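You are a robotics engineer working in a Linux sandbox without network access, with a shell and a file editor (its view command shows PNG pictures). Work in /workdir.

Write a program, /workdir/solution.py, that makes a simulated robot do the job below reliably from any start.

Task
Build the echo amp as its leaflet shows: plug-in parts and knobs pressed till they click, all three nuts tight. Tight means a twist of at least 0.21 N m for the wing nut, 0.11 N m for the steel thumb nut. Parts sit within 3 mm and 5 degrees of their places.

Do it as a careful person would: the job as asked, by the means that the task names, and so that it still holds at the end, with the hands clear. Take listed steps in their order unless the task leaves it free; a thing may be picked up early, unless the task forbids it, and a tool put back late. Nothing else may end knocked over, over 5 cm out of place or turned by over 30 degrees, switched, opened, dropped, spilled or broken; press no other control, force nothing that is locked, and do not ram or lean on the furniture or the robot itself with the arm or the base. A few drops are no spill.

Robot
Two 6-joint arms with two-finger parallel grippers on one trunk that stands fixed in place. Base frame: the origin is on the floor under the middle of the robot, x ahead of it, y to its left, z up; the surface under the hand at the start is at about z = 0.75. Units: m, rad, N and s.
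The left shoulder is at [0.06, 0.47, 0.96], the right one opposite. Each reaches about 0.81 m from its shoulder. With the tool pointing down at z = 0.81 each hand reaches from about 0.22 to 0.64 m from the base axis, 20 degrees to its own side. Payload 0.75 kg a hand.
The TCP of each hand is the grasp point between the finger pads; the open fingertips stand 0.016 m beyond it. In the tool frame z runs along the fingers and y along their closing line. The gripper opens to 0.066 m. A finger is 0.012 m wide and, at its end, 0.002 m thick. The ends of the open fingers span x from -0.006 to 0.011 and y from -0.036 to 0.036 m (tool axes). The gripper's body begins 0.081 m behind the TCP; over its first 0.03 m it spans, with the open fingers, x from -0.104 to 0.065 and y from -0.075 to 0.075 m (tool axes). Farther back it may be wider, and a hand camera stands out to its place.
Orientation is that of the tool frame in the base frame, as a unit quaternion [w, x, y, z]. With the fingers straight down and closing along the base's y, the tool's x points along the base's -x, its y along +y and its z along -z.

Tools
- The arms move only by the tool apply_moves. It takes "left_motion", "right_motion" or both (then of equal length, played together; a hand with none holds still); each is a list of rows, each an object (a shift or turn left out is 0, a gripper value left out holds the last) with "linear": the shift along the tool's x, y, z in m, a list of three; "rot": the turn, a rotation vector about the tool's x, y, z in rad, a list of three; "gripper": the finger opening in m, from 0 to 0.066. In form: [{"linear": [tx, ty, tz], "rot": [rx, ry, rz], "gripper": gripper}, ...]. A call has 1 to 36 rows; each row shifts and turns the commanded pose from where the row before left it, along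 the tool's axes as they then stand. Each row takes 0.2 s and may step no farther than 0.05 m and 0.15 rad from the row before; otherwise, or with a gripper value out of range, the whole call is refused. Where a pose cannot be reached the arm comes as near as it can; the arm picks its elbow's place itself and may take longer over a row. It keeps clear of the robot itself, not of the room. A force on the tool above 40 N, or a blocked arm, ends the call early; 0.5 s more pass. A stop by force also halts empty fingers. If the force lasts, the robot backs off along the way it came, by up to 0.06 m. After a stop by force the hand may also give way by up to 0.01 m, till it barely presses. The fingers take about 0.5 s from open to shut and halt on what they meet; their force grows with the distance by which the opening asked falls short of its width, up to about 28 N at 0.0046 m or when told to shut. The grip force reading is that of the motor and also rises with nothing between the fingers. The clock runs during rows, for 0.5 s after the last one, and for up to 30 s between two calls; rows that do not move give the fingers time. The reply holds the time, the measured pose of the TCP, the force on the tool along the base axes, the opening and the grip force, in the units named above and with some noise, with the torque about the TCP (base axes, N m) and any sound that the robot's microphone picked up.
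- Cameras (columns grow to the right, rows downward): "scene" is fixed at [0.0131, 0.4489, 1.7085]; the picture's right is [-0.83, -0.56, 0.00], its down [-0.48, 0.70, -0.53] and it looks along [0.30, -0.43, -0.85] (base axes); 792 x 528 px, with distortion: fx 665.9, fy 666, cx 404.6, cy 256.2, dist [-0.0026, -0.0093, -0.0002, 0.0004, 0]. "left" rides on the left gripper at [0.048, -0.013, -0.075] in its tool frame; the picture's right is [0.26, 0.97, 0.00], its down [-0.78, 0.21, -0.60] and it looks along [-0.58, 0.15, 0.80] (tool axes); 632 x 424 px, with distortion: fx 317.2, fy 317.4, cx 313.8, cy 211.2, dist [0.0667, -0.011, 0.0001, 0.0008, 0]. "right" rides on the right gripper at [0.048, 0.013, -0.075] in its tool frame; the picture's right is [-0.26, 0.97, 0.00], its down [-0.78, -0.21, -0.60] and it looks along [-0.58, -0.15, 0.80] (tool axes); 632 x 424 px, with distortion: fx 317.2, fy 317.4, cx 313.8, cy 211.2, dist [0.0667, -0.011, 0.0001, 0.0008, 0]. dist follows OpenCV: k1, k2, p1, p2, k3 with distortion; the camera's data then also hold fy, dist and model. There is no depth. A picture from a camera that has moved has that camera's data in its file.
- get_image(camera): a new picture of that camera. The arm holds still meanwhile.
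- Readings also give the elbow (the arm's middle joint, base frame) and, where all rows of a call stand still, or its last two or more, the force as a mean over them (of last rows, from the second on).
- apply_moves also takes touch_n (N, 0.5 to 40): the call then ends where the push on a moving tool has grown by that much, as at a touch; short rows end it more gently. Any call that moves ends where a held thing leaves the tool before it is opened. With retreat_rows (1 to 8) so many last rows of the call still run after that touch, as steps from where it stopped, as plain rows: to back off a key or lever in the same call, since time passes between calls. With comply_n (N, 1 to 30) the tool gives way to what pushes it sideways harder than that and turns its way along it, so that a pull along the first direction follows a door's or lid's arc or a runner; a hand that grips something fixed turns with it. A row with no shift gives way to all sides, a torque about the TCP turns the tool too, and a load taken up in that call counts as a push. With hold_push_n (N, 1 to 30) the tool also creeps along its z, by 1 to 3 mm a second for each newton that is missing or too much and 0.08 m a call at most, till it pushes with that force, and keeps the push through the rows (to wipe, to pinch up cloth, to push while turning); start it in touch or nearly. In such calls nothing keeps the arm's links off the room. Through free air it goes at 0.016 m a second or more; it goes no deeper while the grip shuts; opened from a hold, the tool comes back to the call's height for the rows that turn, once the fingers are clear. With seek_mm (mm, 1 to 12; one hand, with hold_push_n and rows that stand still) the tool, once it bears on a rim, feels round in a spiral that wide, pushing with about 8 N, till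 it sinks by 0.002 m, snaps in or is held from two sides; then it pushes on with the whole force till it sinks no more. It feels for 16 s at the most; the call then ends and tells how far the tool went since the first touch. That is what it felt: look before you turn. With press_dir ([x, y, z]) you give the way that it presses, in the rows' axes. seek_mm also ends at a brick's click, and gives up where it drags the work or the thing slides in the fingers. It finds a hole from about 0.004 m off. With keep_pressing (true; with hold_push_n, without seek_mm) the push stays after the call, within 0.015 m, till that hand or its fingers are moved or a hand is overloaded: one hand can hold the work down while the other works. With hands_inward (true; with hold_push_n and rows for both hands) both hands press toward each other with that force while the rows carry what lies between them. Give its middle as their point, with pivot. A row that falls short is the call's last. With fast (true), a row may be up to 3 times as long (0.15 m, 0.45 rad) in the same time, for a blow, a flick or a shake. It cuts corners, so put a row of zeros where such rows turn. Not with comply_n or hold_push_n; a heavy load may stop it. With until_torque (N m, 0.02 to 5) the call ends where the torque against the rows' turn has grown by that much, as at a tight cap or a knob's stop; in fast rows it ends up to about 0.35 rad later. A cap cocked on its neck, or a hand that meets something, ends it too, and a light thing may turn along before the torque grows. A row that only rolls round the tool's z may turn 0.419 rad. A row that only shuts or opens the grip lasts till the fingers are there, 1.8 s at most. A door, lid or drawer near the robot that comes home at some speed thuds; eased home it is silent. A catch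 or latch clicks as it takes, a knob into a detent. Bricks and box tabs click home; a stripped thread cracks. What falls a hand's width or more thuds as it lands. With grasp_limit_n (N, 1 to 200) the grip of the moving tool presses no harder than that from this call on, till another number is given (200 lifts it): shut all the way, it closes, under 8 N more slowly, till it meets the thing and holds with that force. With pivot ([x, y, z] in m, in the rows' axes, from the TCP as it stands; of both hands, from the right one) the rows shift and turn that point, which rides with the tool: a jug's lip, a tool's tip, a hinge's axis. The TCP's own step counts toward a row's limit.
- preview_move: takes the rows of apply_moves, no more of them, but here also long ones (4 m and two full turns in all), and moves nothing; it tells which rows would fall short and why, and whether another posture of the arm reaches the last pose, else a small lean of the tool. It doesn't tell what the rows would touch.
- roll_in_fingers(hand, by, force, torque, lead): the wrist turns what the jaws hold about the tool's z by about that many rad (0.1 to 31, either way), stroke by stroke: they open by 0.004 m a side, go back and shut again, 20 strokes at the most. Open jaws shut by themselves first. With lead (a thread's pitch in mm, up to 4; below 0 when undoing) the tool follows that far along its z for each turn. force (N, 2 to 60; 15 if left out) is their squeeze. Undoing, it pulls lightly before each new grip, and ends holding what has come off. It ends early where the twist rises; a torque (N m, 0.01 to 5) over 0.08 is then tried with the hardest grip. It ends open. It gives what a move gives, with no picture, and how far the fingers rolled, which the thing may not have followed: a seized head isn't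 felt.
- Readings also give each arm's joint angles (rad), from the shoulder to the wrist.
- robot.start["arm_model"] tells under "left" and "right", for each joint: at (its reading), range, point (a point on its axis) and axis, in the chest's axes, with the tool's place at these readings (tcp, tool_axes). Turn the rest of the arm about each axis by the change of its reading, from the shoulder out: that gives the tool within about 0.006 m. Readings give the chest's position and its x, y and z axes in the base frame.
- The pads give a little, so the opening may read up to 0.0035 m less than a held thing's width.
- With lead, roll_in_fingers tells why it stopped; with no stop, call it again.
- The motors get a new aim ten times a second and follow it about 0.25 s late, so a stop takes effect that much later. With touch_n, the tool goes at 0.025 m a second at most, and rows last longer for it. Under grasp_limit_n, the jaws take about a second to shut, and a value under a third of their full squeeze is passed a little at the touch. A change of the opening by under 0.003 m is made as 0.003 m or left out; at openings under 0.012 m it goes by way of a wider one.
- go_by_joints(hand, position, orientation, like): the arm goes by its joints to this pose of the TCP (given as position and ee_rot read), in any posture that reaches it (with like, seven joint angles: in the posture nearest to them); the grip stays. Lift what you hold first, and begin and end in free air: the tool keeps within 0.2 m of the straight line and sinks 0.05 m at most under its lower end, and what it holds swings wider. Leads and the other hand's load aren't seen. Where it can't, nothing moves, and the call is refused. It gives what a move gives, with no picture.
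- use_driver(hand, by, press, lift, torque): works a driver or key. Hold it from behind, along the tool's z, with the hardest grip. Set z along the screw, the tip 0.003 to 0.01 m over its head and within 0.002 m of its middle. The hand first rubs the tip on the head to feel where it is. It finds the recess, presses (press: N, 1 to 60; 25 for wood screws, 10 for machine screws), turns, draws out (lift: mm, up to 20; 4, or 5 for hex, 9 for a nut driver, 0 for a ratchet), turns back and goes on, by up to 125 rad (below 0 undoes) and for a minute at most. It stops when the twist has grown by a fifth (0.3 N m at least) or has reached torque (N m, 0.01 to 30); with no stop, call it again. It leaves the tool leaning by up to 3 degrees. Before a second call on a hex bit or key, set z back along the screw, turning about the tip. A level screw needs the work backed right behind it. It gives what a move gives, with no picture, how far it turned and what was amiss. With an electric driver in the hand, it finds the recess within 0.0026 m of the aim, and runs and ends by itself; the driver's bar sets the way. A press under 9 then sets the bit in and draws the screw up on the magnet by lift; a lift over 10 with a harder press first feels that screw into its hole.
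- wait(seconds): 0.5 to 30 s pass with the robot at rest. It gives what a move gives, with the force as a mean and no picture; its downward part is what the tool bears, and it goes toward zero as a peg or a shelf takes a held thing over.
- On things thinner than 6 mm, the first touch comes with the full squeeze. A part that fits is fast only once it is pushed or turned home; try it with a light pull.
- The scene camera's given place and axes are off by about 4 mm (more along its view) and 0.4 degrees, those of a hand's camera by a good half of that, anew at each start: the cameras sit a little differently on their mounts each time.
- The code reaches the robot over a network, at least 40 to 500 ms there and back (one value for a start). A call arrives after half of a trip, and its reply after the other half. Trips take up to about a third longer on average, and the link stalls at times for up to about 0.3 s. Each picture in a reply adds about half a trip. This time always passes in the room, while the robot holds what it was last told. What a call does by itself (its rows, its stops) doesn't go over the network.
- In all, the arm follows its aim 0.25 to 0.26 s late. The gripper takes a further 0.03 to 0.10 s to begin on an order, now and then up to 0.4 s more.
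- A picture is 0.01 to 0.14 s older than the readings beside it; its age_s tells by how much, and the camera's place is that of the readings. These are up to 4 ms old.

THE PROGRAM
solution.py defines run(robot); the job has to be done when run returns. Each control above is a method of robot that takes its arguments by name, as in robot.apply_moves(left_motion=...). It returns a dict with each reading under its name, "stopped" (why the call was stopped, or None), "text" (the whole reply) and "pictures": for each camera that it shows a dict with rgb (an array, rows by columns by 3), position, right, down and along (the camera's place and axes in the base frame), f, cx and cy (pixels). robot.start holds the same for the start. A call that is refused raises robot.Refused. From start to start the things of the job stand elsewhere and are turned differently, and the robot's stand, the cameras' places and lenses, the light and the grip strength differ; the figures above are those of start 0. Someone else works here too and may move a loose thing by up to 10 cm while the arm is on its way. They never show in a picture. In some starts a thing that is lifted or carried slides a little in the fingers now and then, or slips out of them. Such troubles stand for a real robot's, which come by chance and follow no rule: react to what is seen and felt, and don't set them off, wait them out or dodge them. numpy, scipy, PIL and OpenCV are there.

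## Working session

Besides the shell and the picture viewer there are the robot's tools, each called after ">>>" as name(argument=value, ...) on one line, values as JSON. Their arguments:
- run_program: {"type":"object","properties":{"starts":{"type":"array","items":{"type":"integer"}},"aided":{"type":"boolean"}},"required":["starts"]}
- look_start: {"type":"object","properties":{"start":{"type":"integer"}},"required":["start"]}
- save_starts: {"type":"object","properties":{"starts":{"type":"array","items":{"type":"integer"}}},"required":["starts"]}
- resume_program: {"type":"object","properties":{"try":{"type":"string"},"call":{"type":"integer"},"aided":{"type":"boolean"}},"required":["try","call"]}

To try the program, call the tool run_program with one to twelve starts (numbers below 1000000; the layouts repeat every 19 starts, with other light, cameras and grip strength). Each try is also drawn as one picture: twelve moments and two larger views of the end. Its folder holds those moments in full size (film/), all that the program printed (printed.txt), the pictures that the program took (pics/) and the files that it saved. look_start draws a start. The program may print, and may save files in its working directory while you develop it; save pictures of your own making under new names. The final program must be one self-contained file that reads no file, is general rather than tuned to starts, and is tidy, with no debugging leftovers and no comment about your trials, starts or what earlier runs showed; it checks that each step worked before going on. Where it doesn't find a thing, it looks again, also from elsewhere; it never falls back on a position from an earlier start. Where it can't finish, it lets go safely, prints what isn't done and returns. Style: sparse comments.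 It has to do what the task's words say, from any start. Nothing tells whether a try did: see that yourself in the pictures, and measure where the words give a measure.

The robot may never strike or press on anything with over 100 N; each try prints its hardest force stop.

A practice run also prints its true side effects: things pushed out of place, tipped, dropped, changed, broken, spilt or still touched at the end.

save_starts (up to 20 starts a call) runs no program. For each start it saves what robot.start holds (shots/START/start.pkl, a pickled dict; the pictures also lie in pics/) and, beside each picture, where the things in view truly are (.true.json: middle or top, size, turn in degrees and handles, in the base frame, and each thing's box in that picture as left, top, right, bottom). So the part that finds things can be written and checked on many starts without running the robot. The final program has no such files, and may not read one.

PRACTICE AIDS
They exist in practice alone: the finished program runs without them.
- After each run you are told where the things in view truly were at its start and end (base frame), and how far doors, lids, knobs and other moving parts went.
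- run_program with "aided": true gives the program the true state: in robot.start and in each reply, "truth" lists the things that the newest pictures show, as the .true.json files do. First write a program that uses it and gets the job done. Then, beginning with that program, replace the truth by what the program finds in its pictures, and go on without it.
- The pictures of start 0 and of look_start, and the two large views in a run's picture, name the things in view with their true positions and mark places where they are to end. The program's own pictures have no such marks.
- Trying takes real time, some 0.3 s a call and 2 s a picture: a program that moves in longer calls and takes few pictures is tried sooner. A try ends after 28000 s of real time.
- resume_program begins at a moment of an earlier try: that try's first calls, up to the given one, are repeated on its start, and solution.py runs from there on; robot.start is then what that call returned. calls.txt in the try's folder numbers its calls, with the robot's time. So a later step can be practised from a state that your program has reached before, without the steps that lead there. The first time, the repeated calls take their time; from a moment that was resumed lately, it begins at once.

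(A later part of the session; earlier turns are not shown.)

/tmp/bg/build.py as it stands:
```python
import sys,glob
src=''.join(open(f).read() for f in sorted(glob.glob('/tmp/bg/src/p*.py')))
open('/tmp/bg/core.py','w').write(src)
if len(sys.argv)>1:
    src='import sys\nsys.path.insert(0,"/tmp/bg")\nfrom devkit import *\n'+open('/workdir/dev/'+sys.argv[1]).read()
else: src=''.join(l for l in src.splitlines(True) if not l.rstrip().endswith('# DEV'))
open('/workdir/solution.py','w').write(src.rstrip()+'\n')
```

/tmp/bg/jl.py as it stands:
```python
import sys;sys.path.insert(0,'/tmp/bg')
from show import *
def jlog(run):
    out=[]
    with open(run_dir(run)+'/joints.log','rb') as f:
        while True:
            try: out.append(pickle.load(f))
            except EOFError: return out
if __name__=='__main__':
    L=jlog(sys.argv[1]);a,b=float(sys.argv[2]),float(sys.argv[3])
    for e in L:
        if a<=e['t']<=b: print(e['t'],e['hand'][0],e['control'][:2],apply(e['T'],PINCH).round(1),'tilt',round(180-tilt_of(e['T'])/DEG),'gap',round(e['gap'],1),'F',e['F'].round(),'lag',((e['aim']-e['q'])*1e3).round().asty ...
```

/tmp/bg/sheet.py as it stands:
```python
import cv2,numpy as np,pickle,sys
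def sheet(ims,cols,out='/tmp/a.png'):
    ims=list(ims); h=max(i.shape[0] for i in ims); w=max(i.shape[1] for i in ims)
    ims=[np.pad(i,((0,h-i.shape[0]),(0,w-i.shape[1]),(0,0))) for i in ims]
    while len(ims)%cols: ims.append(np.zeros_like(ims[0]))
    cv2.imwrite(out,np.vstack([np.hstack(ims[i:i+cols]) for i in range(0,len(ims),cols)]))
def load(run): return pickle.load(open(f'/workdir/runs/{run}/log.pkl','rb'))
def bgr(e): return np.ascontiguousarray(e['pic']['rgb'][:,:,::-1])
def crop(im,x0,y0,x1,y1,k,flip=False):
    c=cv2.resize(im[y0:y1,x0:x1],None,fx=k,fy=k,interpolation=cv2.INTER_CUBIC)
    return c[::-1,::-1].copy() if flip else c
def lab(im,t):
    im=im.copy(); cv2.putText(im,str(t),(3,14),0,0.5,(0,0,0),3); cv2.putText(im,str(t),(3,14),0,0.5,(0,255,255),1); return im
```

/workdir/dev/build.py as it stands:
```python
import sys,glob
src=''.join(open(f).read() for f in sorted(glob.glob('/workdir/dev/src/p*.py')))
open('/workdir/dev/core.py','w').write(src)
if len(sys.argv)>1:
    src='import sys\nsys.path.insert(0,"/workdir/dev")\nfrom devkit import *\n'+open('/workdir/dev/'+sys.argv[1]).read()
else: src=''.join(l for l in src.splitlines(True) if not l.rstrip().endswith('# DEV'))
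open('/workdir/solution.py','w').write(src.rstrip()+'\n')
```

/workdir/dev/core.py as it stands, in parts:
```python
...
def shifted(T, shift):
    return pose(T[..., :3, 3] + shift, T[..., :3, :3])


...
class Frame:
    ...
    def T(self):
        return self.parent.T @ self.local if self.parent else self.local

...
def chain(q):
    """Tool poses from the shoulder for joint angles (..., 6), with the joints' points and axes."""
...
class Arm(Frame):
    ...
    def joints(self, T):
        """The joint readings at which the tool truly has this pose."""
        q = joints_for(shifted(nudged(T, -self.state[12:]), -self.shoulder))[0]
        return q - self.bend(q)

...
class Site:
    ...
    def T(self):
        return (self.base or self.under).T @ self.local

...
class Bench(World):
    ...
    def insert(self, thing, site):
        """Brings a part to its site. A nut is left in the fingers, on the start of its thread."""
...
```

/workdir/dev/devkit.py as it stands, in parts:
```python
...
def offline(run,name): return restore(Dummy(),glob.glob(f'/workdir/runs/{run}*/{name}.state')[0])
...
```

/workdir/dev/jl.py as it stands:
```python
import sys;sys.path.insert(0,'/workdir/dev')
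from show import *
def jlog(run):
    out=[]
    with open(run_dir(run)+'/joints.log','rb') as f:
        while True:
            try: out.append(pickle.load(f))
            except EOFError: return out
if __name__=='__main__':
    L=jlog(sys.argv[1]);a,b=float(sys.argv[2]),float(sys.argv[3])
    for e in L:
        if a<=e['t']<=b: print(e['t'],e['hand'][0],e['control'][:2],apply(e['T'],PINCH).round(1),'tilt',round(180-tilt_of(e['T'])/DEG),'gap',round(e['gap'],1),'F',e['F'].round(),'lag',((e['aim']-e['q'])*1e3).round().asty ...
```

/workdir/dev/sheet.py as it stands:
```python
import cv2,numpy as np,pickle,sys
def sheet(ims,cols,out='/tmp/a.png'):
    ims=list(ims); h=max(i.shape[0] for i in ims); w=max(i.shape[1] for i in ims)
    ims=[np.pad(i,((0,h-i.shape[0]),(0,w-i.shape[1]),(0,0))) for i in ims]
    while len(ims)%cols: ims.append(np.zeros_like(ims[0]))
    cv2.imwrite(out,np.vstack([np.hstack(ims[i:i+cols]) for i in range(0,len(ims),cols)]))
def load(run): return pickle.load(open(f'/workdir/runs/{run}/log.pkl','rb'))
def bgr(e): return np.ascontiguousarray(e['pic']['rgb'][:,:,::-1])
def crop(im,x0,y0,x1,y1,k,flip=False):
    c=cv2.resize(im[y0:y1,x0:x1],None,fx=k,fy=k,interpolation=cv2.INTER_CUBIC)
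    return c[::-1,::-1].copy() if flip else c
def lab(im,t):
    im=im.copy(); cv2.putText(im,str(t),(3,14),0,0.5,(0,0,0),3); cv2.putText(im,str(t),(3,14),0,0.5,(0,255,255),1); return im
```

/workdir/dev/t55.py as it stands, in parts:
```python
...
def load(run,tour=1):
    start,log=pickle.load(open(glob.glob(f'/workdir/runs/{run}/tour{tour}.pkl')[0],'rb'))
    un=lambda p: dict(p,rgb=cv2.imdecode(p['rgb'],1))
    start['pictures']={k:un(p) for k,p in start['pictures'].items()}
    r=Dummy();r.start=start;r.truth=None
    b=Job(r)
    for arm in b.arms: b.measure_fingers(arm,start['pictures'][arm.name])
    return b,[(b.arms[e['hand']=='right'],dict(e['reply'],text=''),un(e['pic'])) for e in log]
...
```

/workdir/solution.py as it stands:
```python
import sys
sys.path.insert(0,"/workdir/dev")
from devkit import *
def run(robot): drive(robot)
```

```bash
cd /workdir/runs; sed -n 156,212p 069_start273/log.txt | cut -c1-220; cat ../dev/src/p5_arm.py | sed -n 55,250p
```

```text
===== 9 capacitor
  v70 r top capacitor [0.34] 0.91
PLAN capacitor right grip 27 16.0 tilt 0 at [ 592. -396.  758.] stop (array([ 397., -337.,  758.]), 90) 11.7
  v71 r|capac 1.00/93 1.0 0.6
  v72 r|capac 0.98/90 0.1 0.2
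  v73 r|capac 0.97/93 5.4 0.2
PLAN capacitor right grip 23 16.0 tilt 40 at [ 400. -342.  758.] stop (array([ 410., -340.,  750.]), 0) 13.3
   tight capacitor [-0.7 -0.2 -0.4]
  v74 r|capac 0.96/77 1.1 1.5
  v75 r|capac 0.99/80 0.0 0.3
  v76 r|capac 0.98/97 3.6 0.2
PLAN capacitor right grip 1 16.0 tilt 8 at [ 411. -337.  750.] stop None 0.9
  v77 r|capac 1.00/99 1.0 0.2
  v78 r|main  0.86/336 0.7 0.2|chass 0.86/162 0.2 0.1|tone  0.78/190 0.0 0.0|capac 0.62/74 0.2 0.1
  v79 r|main  0.84/320 0.1 0.0|chass 0.91/102 0.1 0.0|tone  0.67/86 0.0 0.0|capac 0.72/81 0.2 0.1
   enter 0 0 [0.41 4.  ] [1.41 0.74] [0. 0. 0.] [-1.2 -0.3  3.2]
    #676 go t=961.6  ['heard: snap']
   press 7 [ 6.6  8.  13. ] -1.1 heard: snap
   seat [ 1.62 -0.64]
  v80 r|main  0.76/536 0.3 0.0|chass 0.86/208 0.1 0.1|tone  0.83/197 0.1 0.0|capac 0.76/72 0.2 0.0
   left True [0.16 0.01]
SAVED s10_0 call 680 t 964.9
===== 10 capacitor
  v81 r top capacitor [0.21] 0.94
PLAN capacitor right grip 39 16.0 tilt 48 at [ 571. -284.  758.] stop (array([ 410., -340.,  750.]), 0) 11.4
   tight capacitor [-0.6  0.1  0.1]
  v82 r|capac 0.98/91 0.4 0.2
  v83 r|capac 0.95/90 0.1 0.0
  v84 r|capac 0.88/90 3.0 0.1
PLAN capacitor right grip 1 16.0 tilt 8 at [ 412. -338.  750.] stop None 0.7
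  v85 r|capac 0.96/92 1.3 0.1
  v86 r|main  0.74/455 0.4 0.0|chass 0.56/124 0.1 0.0|tone  0.68/69 0.1 0.0|capac 0.83/86 0.2 0.1
  v87 r|main  0.70/377 0.3 0.0|chass NO 0.49/76 0.0 0.0|tone  0.65/54 0.0 0.0|capac 0.56/72 0.1 0.0
  v88 r|main  0.68/349 0.4 0.1|chass NO 0.45/64 0.0 0.0|tone  0.70/56 0.0 0.0|capac 0.70/72 0.1 0.2
   enter 0 2 [0.58 7.36] [ 0.6  -0.77] [0. 0. 0.] [-2.8 -4.6  3.7]
   press 7 [-0.8 -1.8 15.7] 0.0 
   press 10 [-1.6 -3.4 18.2] -0.5 
   press 13 [ 8.9 14.7 19.3] -2.9 
  v89 r|main  0.67/296 1.1 0.4|chass 0.70/81 0.4 0.3|tone  0.64/51 0.1 0.0|capac 0.62/62 1.3 2.4
   seat [ 0.79 -4.46]
  v90 r|main  0.70/434 0.9 0.4|chass 0.88/113 0.2 0.2|tone  0.79/264 0.1 0.0|capac 0.94/82 0.3 0.0
   left True [0.25 0.02]
  v91 r|main  0.92/208 0.3 0.1|chass 0.89/82 0.2 0.0|tone  0.74/210 0.2 0.1|capac 0.84/52 0.0 0.0
   press 10 [ 1.2  3.8 19.3] -0.2 
   press 14 [10.3 16.  24.9] -0.0 
   press 18 [14.6 20.7 28.8] -0.1 
PLAN capacitor right grip 10 16.0 tilt 8 at [387.  23. 795.] stop (array([ 410., -340.,  776.]), 180) 27.5
  v92 r|capac 0.41/44 1.4 0.7
  v93 r|capac 0.71/54 0.2 1.0
  v94 r|capac 0.64/48 2.7 0.2
PLAN capacitor right grip 36 16.0 tilt 50 at [ 412. -338.  776.] stop (array([ 431., -331.,  758.]), 90) 25.2

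FAIL Failed('the capacitor is not where it was') lose:1645 < check:1999 < take:2002 < lift:2233 < fetch:2246 < insert:2313 < fill:2513 < work:2545
SAVED f1 call 781 t 1189.7
Setback: the capacitor is not where it was.
   unconfirmed main board [False, False, False, False]
   unconfirmed main board [False, False, False]
        model, chest = start["arm_model"][name], 1000 * np.array(start["chest position"])
        self.shoulder = 1000 * np.array(model["point"][1]) + chest.round()
        self.signs = np.array([-1, 1, 1, -1, 1, -1]) if name == "left" else np.ones(6)
        self.state = np.zeros(18)
        sag = np.array([0, 0.08, 0.2, 0.5, 0.5, 0]) * DEG
        self.slot = kalman.add(self, block_diag(np.eye(6) * (1.5 * DEG) ** 2, np.diag(sag ** 2), WOBBLE))
        self.held, self.hold, self.load, self.opening, self.heard, self.parked = None, None, 0.0, 66.0, "", False
        self.read, self.q, self.lead, self.offset, self.gain = None, None, np.zeros(6), np.zeros(6), None
        self.take_in(start)
        self.read = pose(1000 * np.array(model["tcp"]) + chest.round(), Rotation.from_matrix(
            np.array(model["tool_axes"]).T).as_matrix())
        self.mount = inverse(self.read) @ camera_pose(start["pictures"][name])
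        self.aim = self.exact_joints()
        along = np.r_[self.mount[:3, Z], 0, 0, 0]
        self.camera = Frame(kalman, self, self.mount, spread(2.0, 0.25) + 3.5 ** 2 * np.outer(along, along))
        self.refresh()

    def take_in(self, reply):
        w, x, y, z = reply[f"{self.name}_ee_rot"]
        self.reply = reply
        self.q = np.array(reply[f"{self.name}_joint angles"])[[0, 1, 3, 4, 5, 6]] * self.signs
        self.gap = 1000 * reply[f"{self.name}_finger_gap"]
        self.force = np.array(reply[f"{self.name}_contact_force"])
        self.moved_to(pose(1000 * np.array(reply[f"{self.name}_position"]), Rotation.from_quat([x, y, z, w]).as_matrix()))

    def moved_to(self, read):
        if self.read is not None:
            step = twist_between(self.read, read)
            self.forget(norm(step[:3]) / 150 + norm(step[3:]) / 1.5)
        self.read = read
        self.refresh()

    def forget(self, amount):
        kept, last = np.exp(-amount), slice(self.slot.stop - 6, self.slot.stop)
        self.state[12:] *= kept
        self.kalman.cov[last] *= kept
        self.kalman.cov[:, last] *= kept
        self.kalman.cov[last, last] += (1 - kept ** 2) * WOBBLE

    def torques(self, q):
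        T, points, axes = chain(q)
        masses = [(points[2], 9, 2), (points[3], 6, 3), (apply(T, (-20, 0, -85)), 6, 6), (T[:3, 3], self.load, 6)]
        return sum(weight / 1000 * (axes * np.cross(at - points, -UP)).sum(1) * (np.arange(6) < carriers)
                   for at, weight, carriers in masses)

    def bend(self, q):
        return self.state[:6] + self.state[6:12] * self.torques(q)

    def twists(self, q):
        T, points, axes = chain(q)
        return np.c_[np.cross(axes, T[:3, 3] - points), axes].T

    def refresh(self):
        unread = inverse(chain(self.q)[0]) @ shifted(self.read, -self.shoulder)
        self.local = nudged(shifted(chain(self.q + self.bend(self.q))[0] @ unread, self.shoulder), self.state[12:])

    def jacobian(self):
        J, twists = np.zeros((6, len(self.kalman.cov))), self.twists(self.q + self.bend(self.q))
        J[:, self.slot] = np.c_[twists, twists * self.torques(self.q), np.eye(6)]
        return J

    def correct(self, step):
        self.state += step
        self.refresh()

    def exact_joints(self):
        """The joint readings, made finer by the pose reading."""
        weight = np.r_[np.full(3, 1 / 0.04), np.full(3, 1 / 6e-4)]
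        J = self.twists(self.q) * weight[:, None]
        miss = twist_between(shifted(chain(self.q)[0], self.shoulder), self.read) * weight
        return self.q + np.linalg.solve(J.T @ J + np.eye(6) / 3e-4 ** 2, J.T @ miss)

    def spare_reach(self, T):
        return joints_for(shifted(T, -self.shoulder))[1]

    def joints(self, T):
        """The joint readings at which the tool truly has this pose."""
        q = joints_for(shifted(nudged(T, -self.state[12:]), -self.shoulder))[0]
        return q - self.bend(q)

    def trail(self, motion):
        return SAG + BAND * np.tanh(motion / 0.006) + self.lean_on(self.load * UP, self.place)

    def listen(self, reply):
        self.heard += "".join(line for line in reply["text"].splitlines() if line.startswith("heard"))

    def call(self, control, **arguments):
        reply = getattr(self.robot, control)(**arguments)
        self.take_in(reply)
        self.listen(reply)
        if reply["stopped"] or "out of reach" in reply["text"]:
            self.aim, self.lead = self.exact_joints(), np.zeros(6)
        if reply["stopped"]:
            raise (Overloaded if "force" in reply["stopped"] else Stopped)(reply["stopped"])

    def follow(self, path, opening=None):
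        """Plays joint aims as rows; slowly with a load, and near full stretch, where friction reads as a large force."""
        aims, fastest = [self.aim], 0.8 if self.held else 1
        for q in path:
            fine = chain(np.linspace(aims[-1], q, 21))[0]
            shift, swing = norm(np.diff(fine[:, :3, 3], axis=0)), norm(np.diff(fine[:, :3, :3], axis=0)).max(1)
            length = max(20 * shift.max() / 46, 20 * swing.max() / 0.12, np.abs(q - aims[-1]).max() / 0.14)
            count = int(length / np.clip(min(q[2], aims[-1][2]) - 0.2, 0.45, fastest) ** 2) + 1
            aims += list(np.linspace(aims[-1], q, count + 1)[1:])
        poses = chain(np.array(aims))[0]
        steps = [inverse(a) @ b for a, b in zip(poses, poses[1:])]
        self.opening = self.opening if opening is None else opening
        rows = [{"linear": (s[:3, 3] / 1000).tolist(), "rot": turn_vector(s[:3, :3]).tolist(),
                 "gripper": float(self.opening) / 1000} for s in steps]
        for k in range(0, len(rows), 36):
            self.aim = aims[min(k + 36, len(rows))]
            self.call("apply_moves", **{f"{self.name}_motion": rows[k:k + 36]})

    def pause(self):
        self.call("wait", seconds=0.5)

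    def grip(self, opening):
        try:
            self.follow([self.aim], opening)
        except Stopped:
            self.follow([self.aim], opening)

    def line(self, A, B, pace=25.0):
        """Joint angles along a straight way from one true pose to another."""
        step = twist_between(A, B)
        count = int(max(norm(step[:3]) / pace, norm(step[3:]) / 0.1)) + 1
        return [self.joints(nudged(A, step * (k + 1) / count)) for k in range(count)]

    def go(self, q):
        """One smooth move of the joints to these aims."""
        T = shifted(chain(q)[0], self.shoulder)
        x, y, z, w = Rotation.from_matrix(T[:3, :3]).as_quat()
        before, self.aim = self.aim, q
        try:
            self.call("go_by_joints", hand=self.name, position=(T[:3, 3] / 1000).tolist(),
                      orientation=[w, x, y, z], like=np.insert(q * self.signs, 2, 0).tolist())
        except self.robot.Refused:
            self.aim = before
            self.follow([q, q])

    def reach(self, T):
        q = self.joints(T)
        self.go(q + self.lead + self.trail(q - self.exact_joints()))

    def land(self, T):
        """Comes down to T from a hop in which all joints move. They trail alike each time, so it learns."""
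        q = self.joints(T)
        J = (lever(T[:3, 3], apply(T, PINCH)) @ self.twists(q))[:3]
        sway = np.r_[1, -np.linalg.solve(J[:, 1:4], J[:, 0]), 0, 2.5]
        size = self.held.shape.radius if self.held else 1
        up = self.joints(raised(T, HOP)) + SWAY * sway * min(1, 3.2 / np.abs(sway).max(), 80 / size)
        self.go(up + self.lead + self.trail(up - q))
        self.offset = self.lead + self.trail(q - up)
        self.go(q + self.offset)
        self.lead = np.clip(self.lead + 0.5 * np.clip(q - self.exact_joints(), -0.006, 0.006), -0.012, 0.012)

    def sink(self, depth):
        """Goes on straight down after a landing."""
        q = self.aim - self.offset
        self.go(joints_for(raised(chain(q)[0], -depth))[0] + self.offset)

    def lean_on(self, force, point):
        """Leads the joints so that the tool, where it stands, bears on this point with this force."""
        wrench = np.r_[force, np.cross(point - self.place, force)]
        return self.twists(self.q).T @ wrench / STIFFNESS

    def relax(self):
        self.go(self.exact_joints() + SAG)

    def rise(self, height):
        start, short = self.T, 0.0
        for _ in range(int(height / 40) + 4):
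            if self.place[Z] > start[Z, 3] + height - 3:
                return
            part = min(height, self.place[Z] - start[Z, 3] + 40)
            self.reach(raised(start, part + short))
            short = np.clip(short + start[Z, 3] + part - self.place[Z], 0, 15)

    def twist(self, angle, pace, limit=np.inf):
        """Rolls in steps, by this angle or up to a torque. The joint is a spring: its lag tells the torque at each step."""
        start, turned, torques = self.aim, 0.0, [0.0]
        angle = min(angle, HIGHEST[5] - start[5])
        while turned < angle and torques[-1] < limit:
            turned = min(turned + (pace if torques[-1] < 0.7 * limit else 0.13), angle)
            self.go(start + turned * np.eye(6)[5])
            torques.append((self.aim - self.exact_joints())[5] * STIFFNESS[5] / 1000)
        return np.array(torques[1:])

    def picture(self):
        reply = self.robot.get_image(camera=self.name)
        picture = reply["pictures"][self.name]
        self.listen(reply)
        self.moved_to(camera_pose(picture) @ inverse(self.mount))
        return picture
```

```bash
cd /workdir/runs/069_start273; sed -n 695,745p calls.txt | cut -c1-160; cd /workdir/dev; python3 - <<'E'
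import pickle,numpy as np
for i in range(84,95):
    v=pickle.load(open(f'/workdir/runs/069_start273/views/{i:03d}.pkl','rb'))
    print(i,round(v['time']),[(t['name'][:5],(np.array(t['centre'])*1000).round(1).tolist(),t['yaw'],t['tilt']) for t in v['truth'] if t['name'][:4] in('capa','main')])
E
python3 show.py 069_start273 C 88 89 90 91 92 93
```

```text
695 996.6 s go_by_joints
696 996.8 s get_image
697 1005.0 s apply_moves
698 1007.2 s apply_moves
699 1007.4 s get_image
700 1008.6 s go_by_joints
701 1009.7 s go_by_joints
702 1010.7 s go_by_joints
703 1011.9 s apply_moves
704 1013.0 s go_by_joints
705 1013.3 s get_image
706 1021.6 s apply_moves
707 1023.7 s apply_moves
708 1024.0 s get_image
709 1025.2 s go_by_joints
710 1026.3 s go_by_joints
711 1026.5 s get_image
712 1027.7 s go_by_joints
713 1028.8 s go_by_joints
714 1030.0 s apply_moves
715 1031.0 s go_by_joints
716 1031.3 s get_image
717 1039.5 s apply_moves
718 1047.5 s apply_moves
719 1055.5 s apply_moves
720 1061.4 s apply_moves
721 1061.7 s get_image
722 1063.2 s go_by_joints
723 1064.2 s go_by_joints
724 1064.5 s get_image
725 1065.9 s go_by_joints
726 1067.0 s go_by_joints
727 1068.1 s go_by_joints
728 1069.1 s go_by_joints
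729 1070.1 s go_by_joints
730 1071.1 s go_by_joints
731 1071.4 s get_image
732 1072.7 s go_by_joints
733 1073.7 s go_by_joints
734 1074.7 s go_by_joints
735 1075.7 s go_by_joints
736 1076.0 s get_image
737 1077.3 s go_by_joints
738 1078.5 s apply_moves
739 1079.6 s go_by_joints
740 1079.9 s get_image
741 1088.3 s apply_moves
742 1096.3 s apply_moves
743 1104.2 s apply_moves
744 1105.4 s apply_moves
745 1105.7 s get_image
84 1013 [('main ', [395.0, -23.0, 770.0], -93.0, 0), ('capac', [410.0, 16.0, 782.0], 74.0, 0), ('capac', [404.0, -344.0, 763.0], 118.0, 0)]
85 1031 [('main ', [395.0, -23.0, 770.0], -93.0, 0), ('capac', [410.0, 16.0, 782.0], 74.0, 0), ('capac', [405.0, -344.0, 785.0], 119.0, 0)]
86 1061 [('main ', [395.0, -23.0, 770.0], -93.0, 0), ('capac', [410.0, 16.0, 782.0], 74.0, 0), ('capac', [387.0, 17.0, 807.0], 88.0, 0)]
87 1064 [('main ', [395.0, -23.0, 770.0], -93.0, 0), ('capac', [410.0, 16.0, 782.0], 74.0, 0), ('capac', [388.0, 16.0, 787.0], 87.0, 0)]
88 1071 [('main ', [395.0, -23.0, 770.0], -93.0, 0), ('capac', [410.0, 17.0, 782.0], 74.0, 0), ('capac', [386.0, 18.0, 782.0], 87.0, 1)]
89 1076 [('main ', [395.0, -23.0, 770.0], -92.0, 0), ('capac', [410.0, 16.0, 782.0], 74.0, 0), ('capac', [386.0, 17.0, 782.0], 88.0, 1)]
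90 1080 [('main ', [395.0, -23.0, 770.0], -92.0, 0), ('capac', [410.0, 16.0, 782.0], 74.0, 0), ('capac', [386.0, 17.0, 782.0], 89.0, 0)]
91 1105 [('main ', [395.0, -23.0, 770.0], -92.0, 0), ('capac', [410.0, 16.0, 782.0], 74.0, 0), ('capac', [386.0, 17.0, 782.0], 89.0, 0)]
92 1149 [('main ', [393.0, -24.0, 789.0], -93.0, 1), ('capac', [407.0, 15.0, 801.0], 74.0, 1), ('capac', [383.0, 17.0, 801.0], 88.0, 1)]
93 1175 [('main ', [443.0, -354.0, 777.0], -31.0, 2), ('capac', [416.0, -323.0, 789.0], 136.0, 2), ('capac', [403.0, -344.0, 788.0], 150.0, 2)]
94 1181 [('main ', [444.0, -355.0, 753.0], -31.0, 0), ('capac', [417.0, -324.0, 765.0], 136.0, 0), ('capac', [404.0, -344.0, 765.0], 150.0, 0)]
```

View /tmp/a.png

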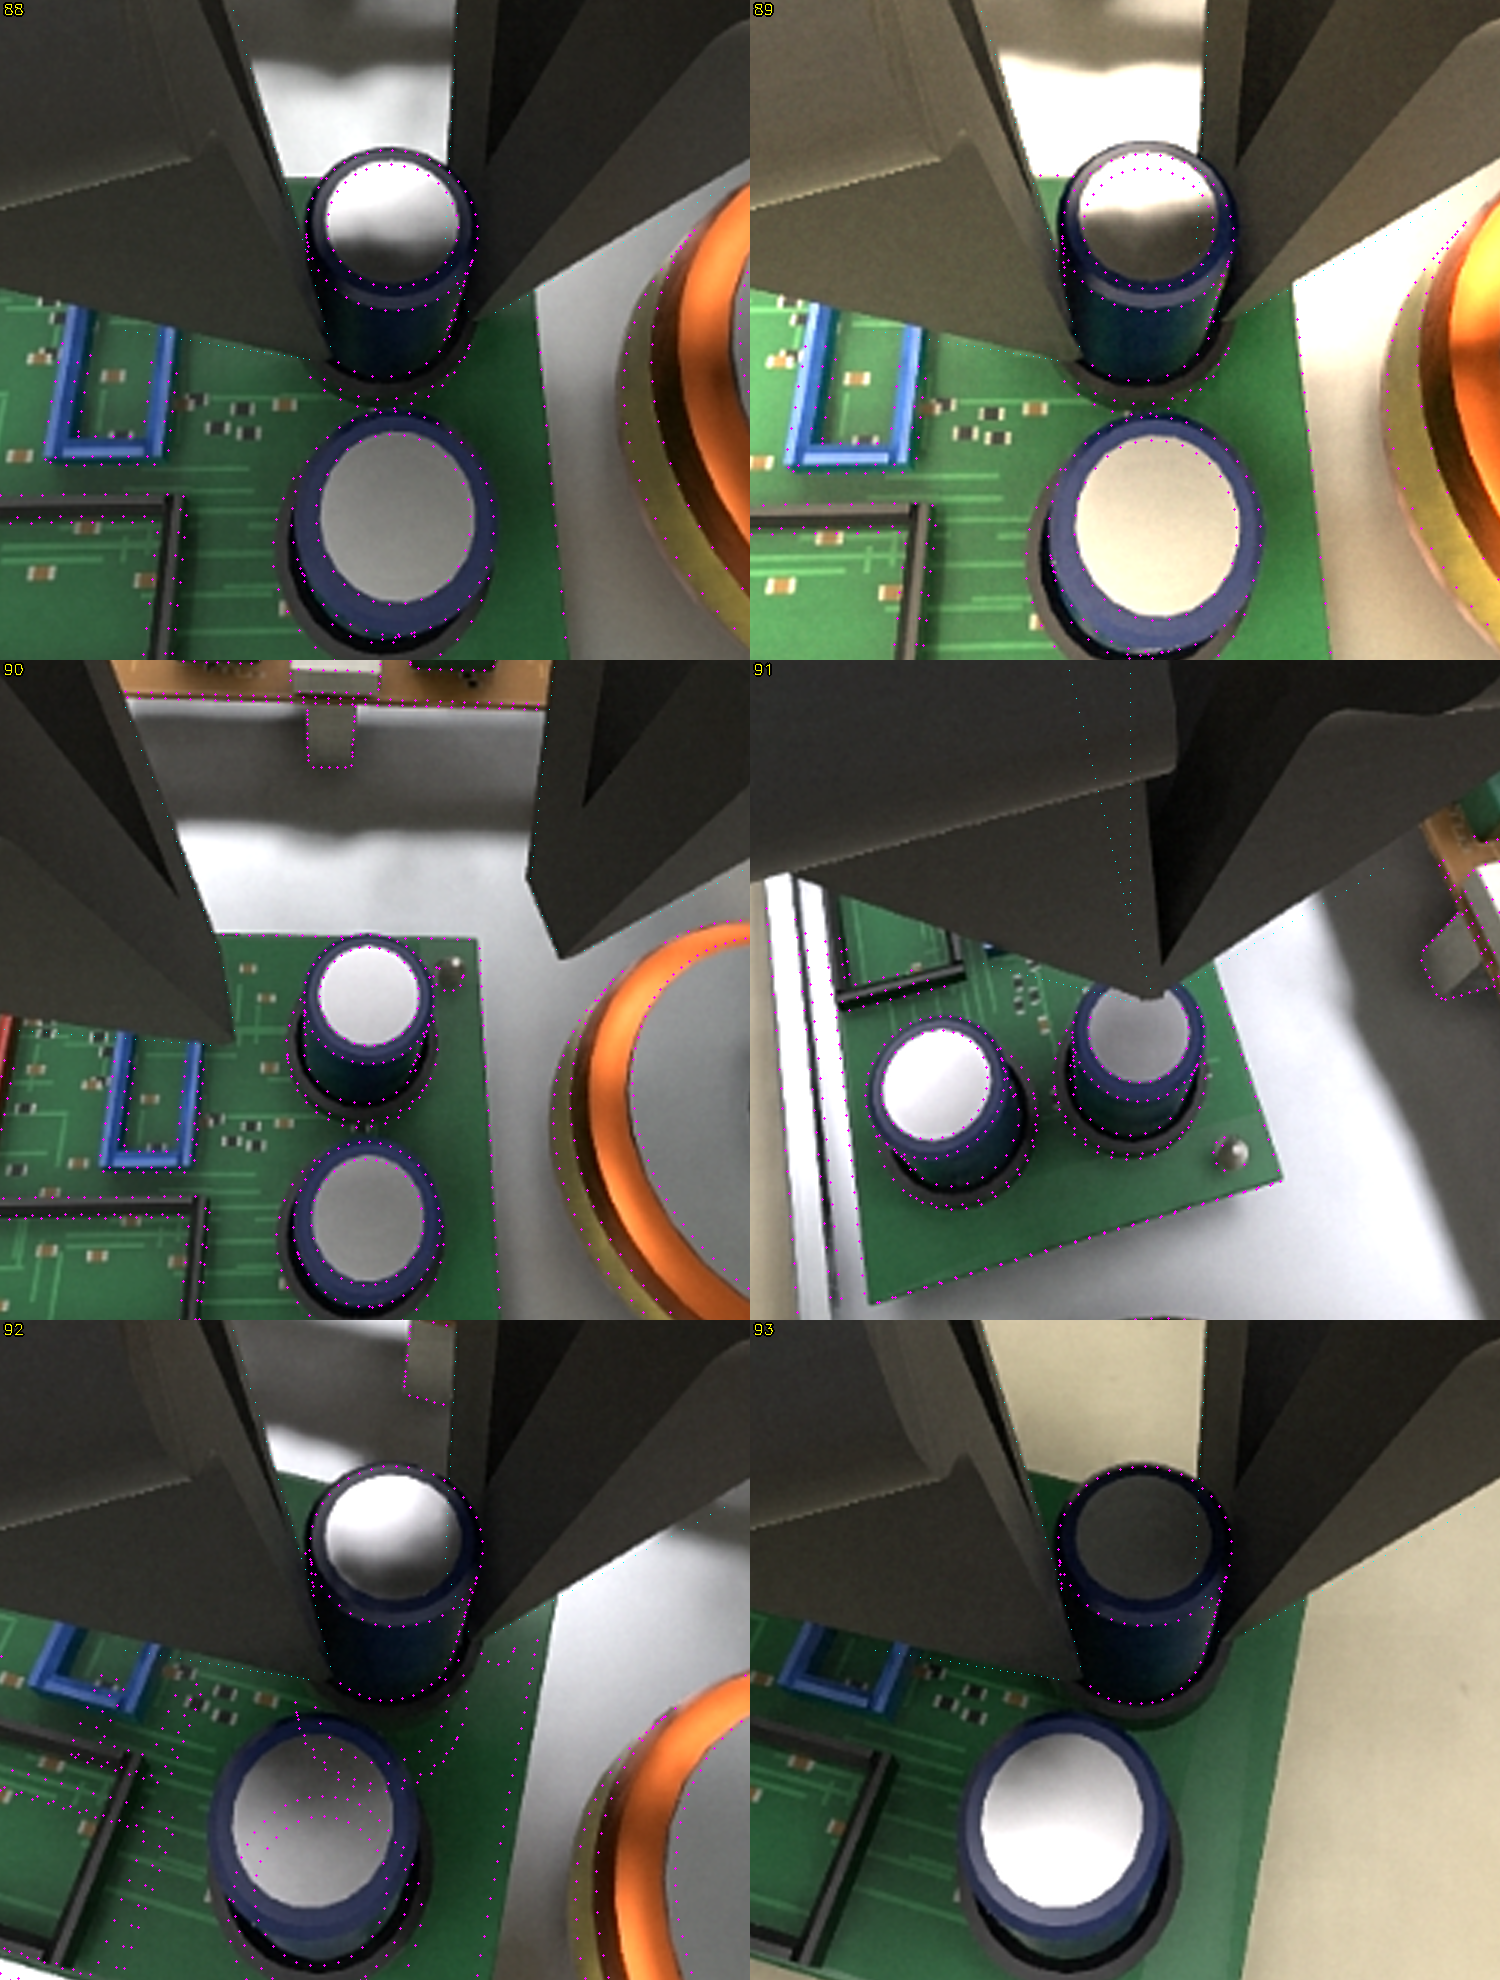

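```bash
cd /workdir/runs; python3 - <<'E'
import glob,re,collections
tot=collections.Counter();ph=collections.Counter();out=[]
for f in sorted(glob.glob('06*/log.txt')+glob.glob('05[5-9]*/log.txt')):
    L=open(f).read().split('\n');kind=None
    for i,l in enumerate(L):
        if l.startswith('====='): kind=l.split(' ',2)[2]
        if l.startswith('   seat') : tot[kind]+=1
        if l.startswith('   press 18') or l.startswith('   press 14') or (l.startswith('   press 10') and 'v' in L[i-1][:4] and 'left' in L[i-2]):
            if not L[i+1].startswith(('   press','    #')):
                ph[kind,'snap' in l]+=1
                if 'snap' not in l and kind!='heat sink': out.append((f,i,kind,[x[:70] for x in L[i+1:i+3]]))
print(tot);print(ph)
for o in out: print(o)
E
grep -h "heard" 06*/log.txt | grep "^    #" | sed 's/.*#[0-9]* \(..\) .*\(heard[^]]*\).*/\1 \2/' | sort | uniq -c | sort -rn | head -20; ls -a 069_start273 | head -8; cd ../dev; python3 jl.py 069_start273 1061 1077
```

```text
Counter({'knob': 260, 'capacitor': 146, 'heat sink': 107, 'ring transformer': 94, 'tone board': 93, 'clamp disc': 90, 'main board': 89, 'hood': 80, 'relay': 75, 'fuse': 73, 'blue module': 72, 'red module': 69})
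Counter({('heat sink', False): 36, ('relay', False): 6, ('capacitor', False): 3})
('057_start77/log.txt', 151, 'relay', ['  v70 r|main  0.74/426 1.1 0.0|chass 0.91/173 0.5 0.0|relay 0.78/55 0.', "    #619 go t=763.3  ['heard: snap']"])
('065_start218/log.txt', 163, 'relay', ['PLAN relay left grip 0 15 tilt 2 at [375.   7. 770.] stop None 0.0', '  v75 l|relay 0.69/57 1.0 1.3'])
('067_start243/log.txt', 150, 'relay', ['  v66 r|main  0.69/291 0.3 0.1|chass 0.82/148 0.1 0.0|tone  0.81/163 0', "    #676 go t=920.4  ['heard: snap']"])
('067_start246/log.txt', 201, 'relay', ['  v83 l|main  0.67/176 0.8 0.1|chass 0.76/253 0.2 0.3|tone  1.00/65 0.', "    #867 go t=1196.0  ['heard: snap']"])
('067_start248/log.txt', 158, 'relay', ['  v70 r|main  0.71/256 0.4 0.0|chass 0.87/137 0.2 0.0|tone  0.87/110 0', "    #692 go t=871.3  ['heard: snap']"])
('068_start249/log.txt', 165, 'relay', ['PLAN relay right grip 45 19.0 tilt 3 at [372.  -7. 772.] stop (array([', '   tight relay [-0.4 -0.3 -0.7]'])
('069_start273/log.txt', 200, 'capacitor', ['PLAN capacitor right grip 10 16.0 tilt 8 at [387.  23. 795.] stop (arr', '  v92 r|capac 0.41/44 1.4 0.7'])
('069_start273/log.txt', 239, 'capacitor', ['PLAN capacitor right grip 9 16.0 tilt 0 at [ 299. -141.  777.] stop (a', '  v99 r|capac 0.44/45 0.9 1.6'])
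('069_start273/log.txt', 255, 'capacitor', ['PLAN capacitor right grip 36 16.0 tilt 50 at [ 412. -338.  778.] stop ', '   tight capacitor [ 0.5  0.3 -0. ]'])
    572 go heard: snap'
      5 go heard: pop'
      3 ap heard: snap'
      2 ap heard: pop'
      1 go heard: thud, thud, thud'
.
..
calls.txt
f1.state
f2.state
f3.state
f4.state
f5.state
1061.4 r ap [388.9  23.2 810.6] tilt 9 gap 14.4 F [3. 2. 3.] lag [  1 -11  -2  -4   1   4] capacitor 
1063.2 r go [388.7  26.1 811.3] tilt 11 gap 14.4 F [-1. -1. -2.] lag [  0 -27  -7  -6  -2   2] capacitor 
1064.2 r go [389.7  22.3 790.5] tilt 8 gap 14.4 F [-1. -2.  6.] lag [-1 -9 -1  4 -4 -6] capacitor 
1065.9 r go [387.6  23.7 802.6] tilt 11 gap 14.4 F [ 2.  3. -7.] lag [  0 -44  -8  -2  -3   1] capacitor 
1067.0 r go [389.5  22.7 792.4] tilt 8 gap 14.4 F [-1.  0.  3.] lag [  0 -11   4   4 -10  -6] capacitor 
1068.1 r go [387.6  24.4 804.3] tilt 11 gap 14.4 F [ 2.  3. -6.] lag [  2 -37 -18  -8   8   8] capacitor 
1069.1 r go [389.8  23.2 793.1] tilt 9 gap 14.4 F [0. 1. 3.] lag [ 0 -8  0  5 -4 -7] capacitor 
1070.1 r go [389.7  24.1 789.8] tilt 9 gap 14.4 F [ 0. -0.  9.] lag [-1 -3  2  2 -9 -5] capacitor 
1071.1 r go [387.9  23.8 787.4] tilt 8 gap 14.4 F [-3. -5.  4.] lag [-1  3  5  2 -5 -6] capacitor 
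1072.7 r go [387.4  23.2 785.1] tilt 8 gap 14.4 F [-2. -2.  9.] lag [-1 -2  5  2 -3 -6] capacitor 
1073.7 r go [387.4  22.9 785.1] tilt 8 gap 14.4 F [-1. -2. 16.] lag [ 1 19 14 12  9 -4] capacitor 
1074.7 r go [387.1  22.6 784.6] tilt 8 gap 14.7 F [-2. -3. 18.] lag [ 1 26 21 13 11 -4] capacitor 
1075.7 r go [386.1  22.2 782.2] tilt 8 gap 14.7 F [ 9. 15. 19.] lag [ 1 33 21 14 20 -4] capacitor 
```

```bash
cd /workdir/runs; python3 - <<'E'
import glob,re,collections
C=collections.Counter()
for f in sorted(glob.glob('06*/log.txt')+glob.glob('05[5-9]*/log.txt')):
    S=open(f).read().split('=====')[1:]
    for s in S:
        kind=s.split('\n')[0].split(' ',2)[2]
        if kind in('knob','capacitor','relay','fuse','blue module','red module','heat sink') and 'FAIL' not in s and '   left' in s:
            m=re.search(r"#\d+ .. t=.*heard: snap",s)
            if not m: print(f,kind,'no snap line');continue
            nxt=s[m.end():].split('\n')[1].split()
            C[kind,' '.join(nxt[:2]) if nxt[0]=='press' else nxt[0][:1] if nxt[0][0]=='v' else nxt[0]]+=1
for k in sorted(C): print(k,C[k])
E
grep -l "heard" 069_start273/pics/*.json | head -3; ls 069_start273/pics | sed -n 1,3p; cat 069_start273/pics/731_right.json
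```

```text
('blue module', 'enter') 2
('blue module', 'press 10') 43
('blue module', 'press 13') 4
('blue module', 'press 16') 1
('blue module', 'press 7') 19
('capacitor', 'enter') 7
('capacitor', 'press 10') 16
('capacitor', 'press 13') 4
('capacitor', 'press 16') 3
('capacitor', 'press 7') 115
('fuse', 'press 10') 46
('fuse', 'press 13') 15
('fuse', 'press 16') 2
('fuse', 'press 7') 10
('heat sink', 'press 10') 39
('heat sink', 'press 13') 14
('heat sink', 'press 16') 2
('heat sink', 'press 7') 16
('knob', 'press 10') 58
('knob', 'press 13') 15
('knob', 'press 16') 3
('knob', 'press 7') 183
('red module', 'enter') 1
('red module', 'press 10') 41
('red module', 'press 13') 3
('red module', 'press 7') 23
('red module', 'v') 1
('relay', 'enter') 7
('relay', 'press 10') 26
('relay', 'press 13') 4
('relay', 'press 16') 2
('relay', 'press 7') 30
('relay', 'v') 4
000_left.json
000_left.png
000_right.jsoncat: 069_start273/pics/731_right.json: No such file or directory
```

```bash
cd /workdir/dev; cat > e21.py <<'E'
def run(robot):
    L=[]
    with open('/workdir/runs/069_start273/joints.log','rb') as f:
        try:
            while 1: L.append(pickle.load(f))
        except EOFError: pass
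    signs=np.ones(6);sh=offline('069_start273','s10_0').arms[1].shoulder
    def show(r): print(r.get('time'),[l for l in r['text'].split('\n') if l and not l.startswith(('time','left_','right_','chest','truth'))],list(r)[:0])
    for e in L:
        if 1065<e['t']<1076:
            if abs(e['t']-1072.7)<.05: r=robot.get_image(camera='right');print('IMG',r['text'][:300],list(r))
            q=e['aim'];T=shifted(chain(q)[0],sh);x,y,z,w=Rotation.from_matrix(T[:3,:3]).as_quat()
            show(robot.go_by_joints(hand='right',position=(T[:3,3]/1000).tolist(),orientation=[w,x,y,z],like=np.insert(q*signs,2,0).tolist()))
E
python3 build.py e21.py; sed -n 95,135p ../runs/069_start269/log.txt | cut -c1-200; grep -n "FAIL\|=====\|PLAN" ../runs/069_start265/log.txt | cut -c1-170 | sed -n 8,80p
```

```text
  v47 r|chass 0.73/141 0.4 0.0|tone  0.82/219 0.0 0.0
  v48 r|chass 0.82/170 0.2 0.0|tone  0.83/219 0.1 0.1
   enter 0 1 [ 0.53 11.2 ] [0.54 3.99] [0. 0. 0.] [0.8 2.7 3.8]
   press 3 [ 1.2  2.8 12.1] -0.1 
   seat [0.35 0.59]
  v49 r|chass 0.91/225 0.3 0.1|tone  0.88/325 0.2 0.4
   left True [ 0.4  -0.01]
SAVED s6_0 call 471 t 557.3
===== 6 main board
PLAN main board right grip 117 56.0 tilt 8 at [ 559. -177.  761.] stop None 4.6
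  v50 r|chass 0.87/447 1.1 0.1|tone  0.76/93 0.2 0.1
  v51 r|main  0.72/496 1.0 1.1
  v52 r|chass 0.81/116 0.5 0.1|tone  0.86/74 0.0 0.0|main  0.73/506 0.1 0.0
  v53 r|chass 0.90/106 0.2 0.0|tone  0.83/36 0.1 0.0|main  0.73/508 0.1 0.0
   enter 0 0 [ 0.57 10.88] [0.59 3.74] [0. 0. 0.] [0.1 1.9 4.3]
   press 3 [-1.4 -1.4 10.5] -0.2 
   seat [0.85 1.04]
  v54 r|chass 0.86/293 0.3 0.1|tone  0.84/73 0.0 0.0|main  0.83/586 0.2 0.1
   left True [0.25 0.01]
SAVED s7_0 call 505 t 598.2
===== 7 fuse
  v55 r top fuse [-0.23] 0.91
PLAN fuse right grip 128 24.603904891247268 tilt 40 at [ 675. -234.  752.] stop (array([ 429., -370.,  752.]), 90) 24.7

FAIL Failed('the grip missed the fuse') take:2014 < lift:2233 < fetch:2246 < insert:2313 < fill:2513 < work:2545
SAVED f1 call 518 t 620.5
Setback: the grip missed the fuse.
   unconfirmed fuse [False, False, False, False]
|fuse 1.09*SAVED s7_1 call 585 t 712.0
===== 7 fuse
  v56 r top fuse [-0.24] 0.91

FAIL Failed('no way to bring the fuse to its place') lift:2225 < fetch:2246 < insert:2313 < fill:2513 < work:2545
SAVED f2 call 587 t 719.0
Setback: no way to bring the fuse to its place.
|fuse 1.25*SAVED s7_2 call 652 t 809.6
===== 7 fuse
  v57 r top fuse [-0.22] 0.89

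FAIL Failed('no way to bring the fuse to its place') lift:2225 < fetch:2246 < insert:2313 < fill:2513 < work:2545
SAVED f3 call 654 t 817.5
49:PLAN wing nut left grip 0 13.0 tilt 0 at [306. 375. 750.] stop None 0.2
90:===== 5 tone board
91:PLAN tone board right grip 43 13.5 tilt 16 at [ 470. -289.  750.] stop None 2.3
103:===== 6 main board
104:PLAN main board right grip 55 11.5 tilt 16 at [519. -69. 761.] stop (array([300., -80., 750.]), 0) 15.7
109:PLAN main board left grip 39 54.0 tilt 0 at [299. -81. 750.] stop None 4.0
120:===== 7 fuse
122:PLAN fuse right grip 16 19.0 tilt 8 at [ 480. -131.  752.] stop (array([ 403., -266.,  752.]), 90) 11.4
126:PLAN fuse right grip 23 19.0 tilt 40 at [ 402. -264.  752.] stop (array([ 410., -270.,  750.]), 0) 9.8
130:PLAN fuse right grip 0 19.0 tilt 0 at [ 410. -269.  750.] stop None 0.5
142:===== 8 relay
143:PLAN relay right grip 0 15.0 tilt 0 at [ 527. -230.  750.] stop None 0.8
158:===== 9 capacitor
160:PLAN capacitor right grip 23 16.0 tilt 40 at [ 402. -346.  758.] stop (array([290., -40., 750.]), 0) 8.3
164:PLAN capacitor left grip 0 16.0 tilt 0 at [291. -39. 750.] stop None 0.0
176:===== 10 capacitor
178:PLAN capacitor right grip 14 16.0 tilt 0 at [ 456. -210.  758.] stop (array([ 451., -231.,  758.]), 90) 11.3
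182:PLAN capacitor right grip 23 16.0 tilt 40 at [ 453. -226.  758.] stop (array([290., -40., 750.]), 0) 9.8
186:PLAN capacitor left grip 0 16.0 tilt 0 at [291. -39. 750.] stop None 0.0
197:===== 11 heat sink
198:PLAN heat sink right grip 14 40.0 tilt 0 at [ 314. -212.  757.] stop (array([ 346., -242.,  757.]), 90) 11.5
202:PLAN heat sink right grip 23 40.0 tilt 40 at [ 348. -240.  757.] stop (array([300., -40., 750.]), 0) 10.0
206:PLAN heat sink left grip 40 14.0 tilt 0 at [301. -40. 750.] stop None 0.1
223:PLAN heat sink left grip 49 14.0 tilt 0 at [375.  65. 800.] stop (array([300., -40., 782.]), 180) 28.9
227:PLAN heat sink right grip 36 40.0 tilt 50 at [299. -41. 782.] stop (array([ 374., -250.,  757.]), 90) 25.3
231:PLAN heat sink right grip 23 40.0 tilt 40 at [ 374. -250.  757.] stop (array([300., -40., 750.]), 0) 14.4
235:PLAN heat sink left grip 40 14.0 tilt 0 at [301. -40. 750.] stop None 0.1
252:PLAN heat sink left grip 49 14.0 tilt 0 at [375.  66. 800.] stop (array([300., -40., 782.]), 180) 42.4
256:PLAN heat sink right grip 36 40.0 tilt 49 at [301. -41. 782.] stop (array([ 374., -250.,  757.]), 90) 34.1
258:FAIL Failed('the heat sink is not where it was') lose:1645 < check:1999 < take:2002 < lift:2233 < fetch:2246 < insert:2313 < fill:2513 < work:2545
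267:===== 11 heat sink
269:FAIL Failed('no heat sink is in sight') pick:2500 < fill:2508 < work:2545
277:===== 11 heat sink
278:PLAN knob left grip 0 19 tilt 0 at [318. 431. 750.] stop (array([490., 210., 750.]), 0) 3.7
282:PLAN hood left grip 0 9 tilt 0 at [470. 385. 749.] stop (array([340., 350., 750.]), 0) 4.1
287:FAIL Failed('no heat sink is in sight') pick:2500 < fill:2508 < work:2545
295:===== 11 heat sink
296:PLAN heat sink left grip 40 14.0 tilt 1 at [304. -48. 750.] stop None 0.3
313:PLAN heat sink left grip 49 14.0 tilt 0 at [374.  66. 800.] stop (array([520., 400., 782.]), 180) 21.6
317:PLAN heat sink left grip 26 40.0 tilt 42 at [520. 400. 782.] stop (array([516., 415., 757.]), 90) 21.6
324:FAIL Failed('the heat sink did not stay as it was set down') lose:1645 < set_down:2049 < lift:2238 < fetch:2246 < insert:2313 < fill:2513 < work:2545
333:===== 11 heat sink
335:FAIL Failed('no heat sink is in sight') pick:2500 < fill:2508 < work:2545
```

>>> resume_program(try="069_start273", call=724, aided=true)

```text
start 273: the program ran to its end; ended at 1075 s after 11 calls; force stops 0; side effects: am can1 is still touched; picture: runs/070_start273/film.png
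truly, at the start (base frame, m): amplifier chassis middle [0.518, 0.074, 0.786], turned -97.0 degrees; ring transformer middle [0.369, 0.096, 0.763], turned 37.0 degrees; clamp disc middle [0.351, 0.293, 0.754], turned -75.0 degrees; main board middle [0.547, -0.133, 0.764], turned -84.0 degrees; tone board middle [0.402, -0.305, 0.775], turned -64.0 degrees; amplifier hood middle [0.499, 0.351, 0.795], turned -105.0 degrees; wing nut middle [0.367, 0.515, 0.757], turned -127.0 degrees; capacitor middle [0.571, -0.406, 0.758], turned -89.0 degrees; capacitor middle [0.553, -0.286, 0.758], turned 56.0 degrees; heat sink middle [0.666, -0.349, 0.757], turned -10.0 degrees; relay middle [0.608, -0.36, 0.758], turned 32.0 degrees; blue player module middle [0.393, -0.135, 0.769], turned -86.0 degrees; red radio module middle [0.396, -0.18, 0.769], turned -86.0 degrees; flat fuse middle [0.695, -0.258, 0.753], turned 141.0 degrees; steel thumb nut middle [0.446, -0.094, 0.755], turned 135.0 degrees; steel thumb nut middle [0.664, -0.196, 0.755], turned -121.0 degrees
truly, at the end (base frame, m): amplifier chassis middle [0.367, 0.013, 0.786], turned -93.0 degrees; ring transformer middle [0.4, 0.073, 0.77], turned 90.0 degrees; clamp disc middle [0.399, 0.073, 0.787], turned -49.0 degrees; main board middle [0.394, -0.023, 0.77], turned -93.0 degrees; tone board middle [0.321, 0.015, 0.802], turned -93.0 degrees; amplifier hood middle [0.499, 0.351, 0.795], turned -105.0 degrees; wing nut middle [0.399, 0.073, 0.798], turned -158.0 degrees; capacitor middle [0.409, 0.016, 0.782], turned 74.0 degrees; capacitor middle [0.384, 0.017, 0.782], turned 89.0 degrees; heat sink middle [0.666, -0.349, 0.757], turned -10.0 degrees; relay middle [0.407, -0.066, 0.777], turned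 -93.0 degrees; blue player module middle [0.393, -0.135, 0.769], turned -86.0 degrees; red radio module middle [0.396, -0.18, 0.769], turned -86.0 degrees; flat fuse middle [0.383, -0.062, 0.777], turned 87.0 degrees; steel thumb nut middle [0.475, -0.266, 0.755], turned 134.0 degrees; steel thumb nut middle [0.664, -0.196, 0.755], turned -121.0 degrees
1065.7 [] []
1066.7 [] []
1067.8 [] []
1068.8 [] []
1069.8 [] []
1070.8 [] []
IMG taken ['stopped', 'text', 'taken', 'truth', 'pictures']
1072.2 [] []
1073.2 [] []
1074.2 [] []
1075.2 [] []
```

```bash
cd /workdir/dev; sed -i "s/if abs(e\['t'\]-1072.7)<.05: .*/if abs(e['t']-1072.7)<.05: show(robot.wait(seconds=0.5))/" e21.py; python3 build.py e21.py
```

```text
(no output)
```

>>> resume_program(try="069_start273", call=724, aided=true)

```text
start 273: the program ran to its end; ended at 1076 s after 11 calls; force stops 0; side effects: am can1 is still touched; picture: runs/071_start273/film.png
truly, at the start (base frame, m): amplifier chassis middle [0.518, 0.074, 0.786], turned -97.0 degrees; ring transformer middle [0.369, 0.096, 0.763], turned 37.0 degrees; clamp disc middle [0.351, 0.293, 0.754], turned -75.0 degrees; main board middle [0.547, -0.133, 0.764], turned -84.0 degrees; tone board middle [0.402, -0.305, 0.775], turned -64.0 degrees; amplifier hood middle [0.499, 0.351, 0.795], turned -105.0 degrees; wing nut middle [0.367, 0.515, 0.757], turned -127.0 degrees; capacitor middle [0.571, -0.406, 0.758], turned -89.0 degrees; capacitor middle [0.553, -0.286, 0.758], turned 56.0 degrees; heat sink middle [0.666, -0.349, 0.757], turned -10.0 degrees; relay middle [0.608, -0.36, 0.758], turned 32.0 degrees; blue player module middle [0.393, -0.135, 0.769], turned -86.0 degrees; red radio module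 middle [0.396, -0.18, 0.769], turned -86.0 degrees; flat fuse middle [0.695, -0.258, 0.753], turned 141.0 degrees; steel thumb nut middle [0.446, -0.094, 0.755], turned 135.0 degrees; steel thumb nut middle [0.664, -0.196, 0.755], turned -121.0 degrees
truly, at the end (base frame, m): amplifier chassis middle [0.367, 0.013, 0.786], turned -93.0 degrees; ring transformer middle [0.4, 0.073, 0.77], turned 90.0 degrees; clamp disc middle [0.399, 0.073, 0.787], turned -49.0 degrees; main board middle [0.395, -0.023, 0.77], turned -93.0 degrees; tone board middle [0.321, 0.015, 0.802], turned -93.0 degrees; amplifier hood middle [0.499, 0.351, 0.795], turned -105.0 degrees; wing nut middle [0.399, 0.073, 0.798], turned -158.0 degrees; capacitor middle [0.41, 0.016, 0.782], turned 74.0 degrees; capacitor middle [0.386, 0.017, 0.782], turned 88.0 degrees; heat sink middle [0.666, -0.349, 0.757], turned -10.0 degrees; relay middle [0.407, -0.066, 0.777], turned -93.0 degrees; blue player module middle [0.393, -0.135, 0.769], turned -86.0 degrees; red radio module middle [0.396, -0.18, 0.769], turned -86.0 degrees; flat fuse middle [0.383, -0.062, 0.777], turned 87.0 degrees; steel thumb nut middle [0.475, -0.266, 0.755], turned 134.0 degrees; steel thumb nut middle [0.664, -0.196, 0.755], turned -121.0 degrees
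1065.7 [] []
1066.7 [] []
1067.8 [] []
1068.8 [] []
1069.8 [] []
1070.8 [] []
1072.1 [] []
1073.0 [] []
1074.0 ['heard: snap'] []
1075.0 [] []
1076.0 [] []
```

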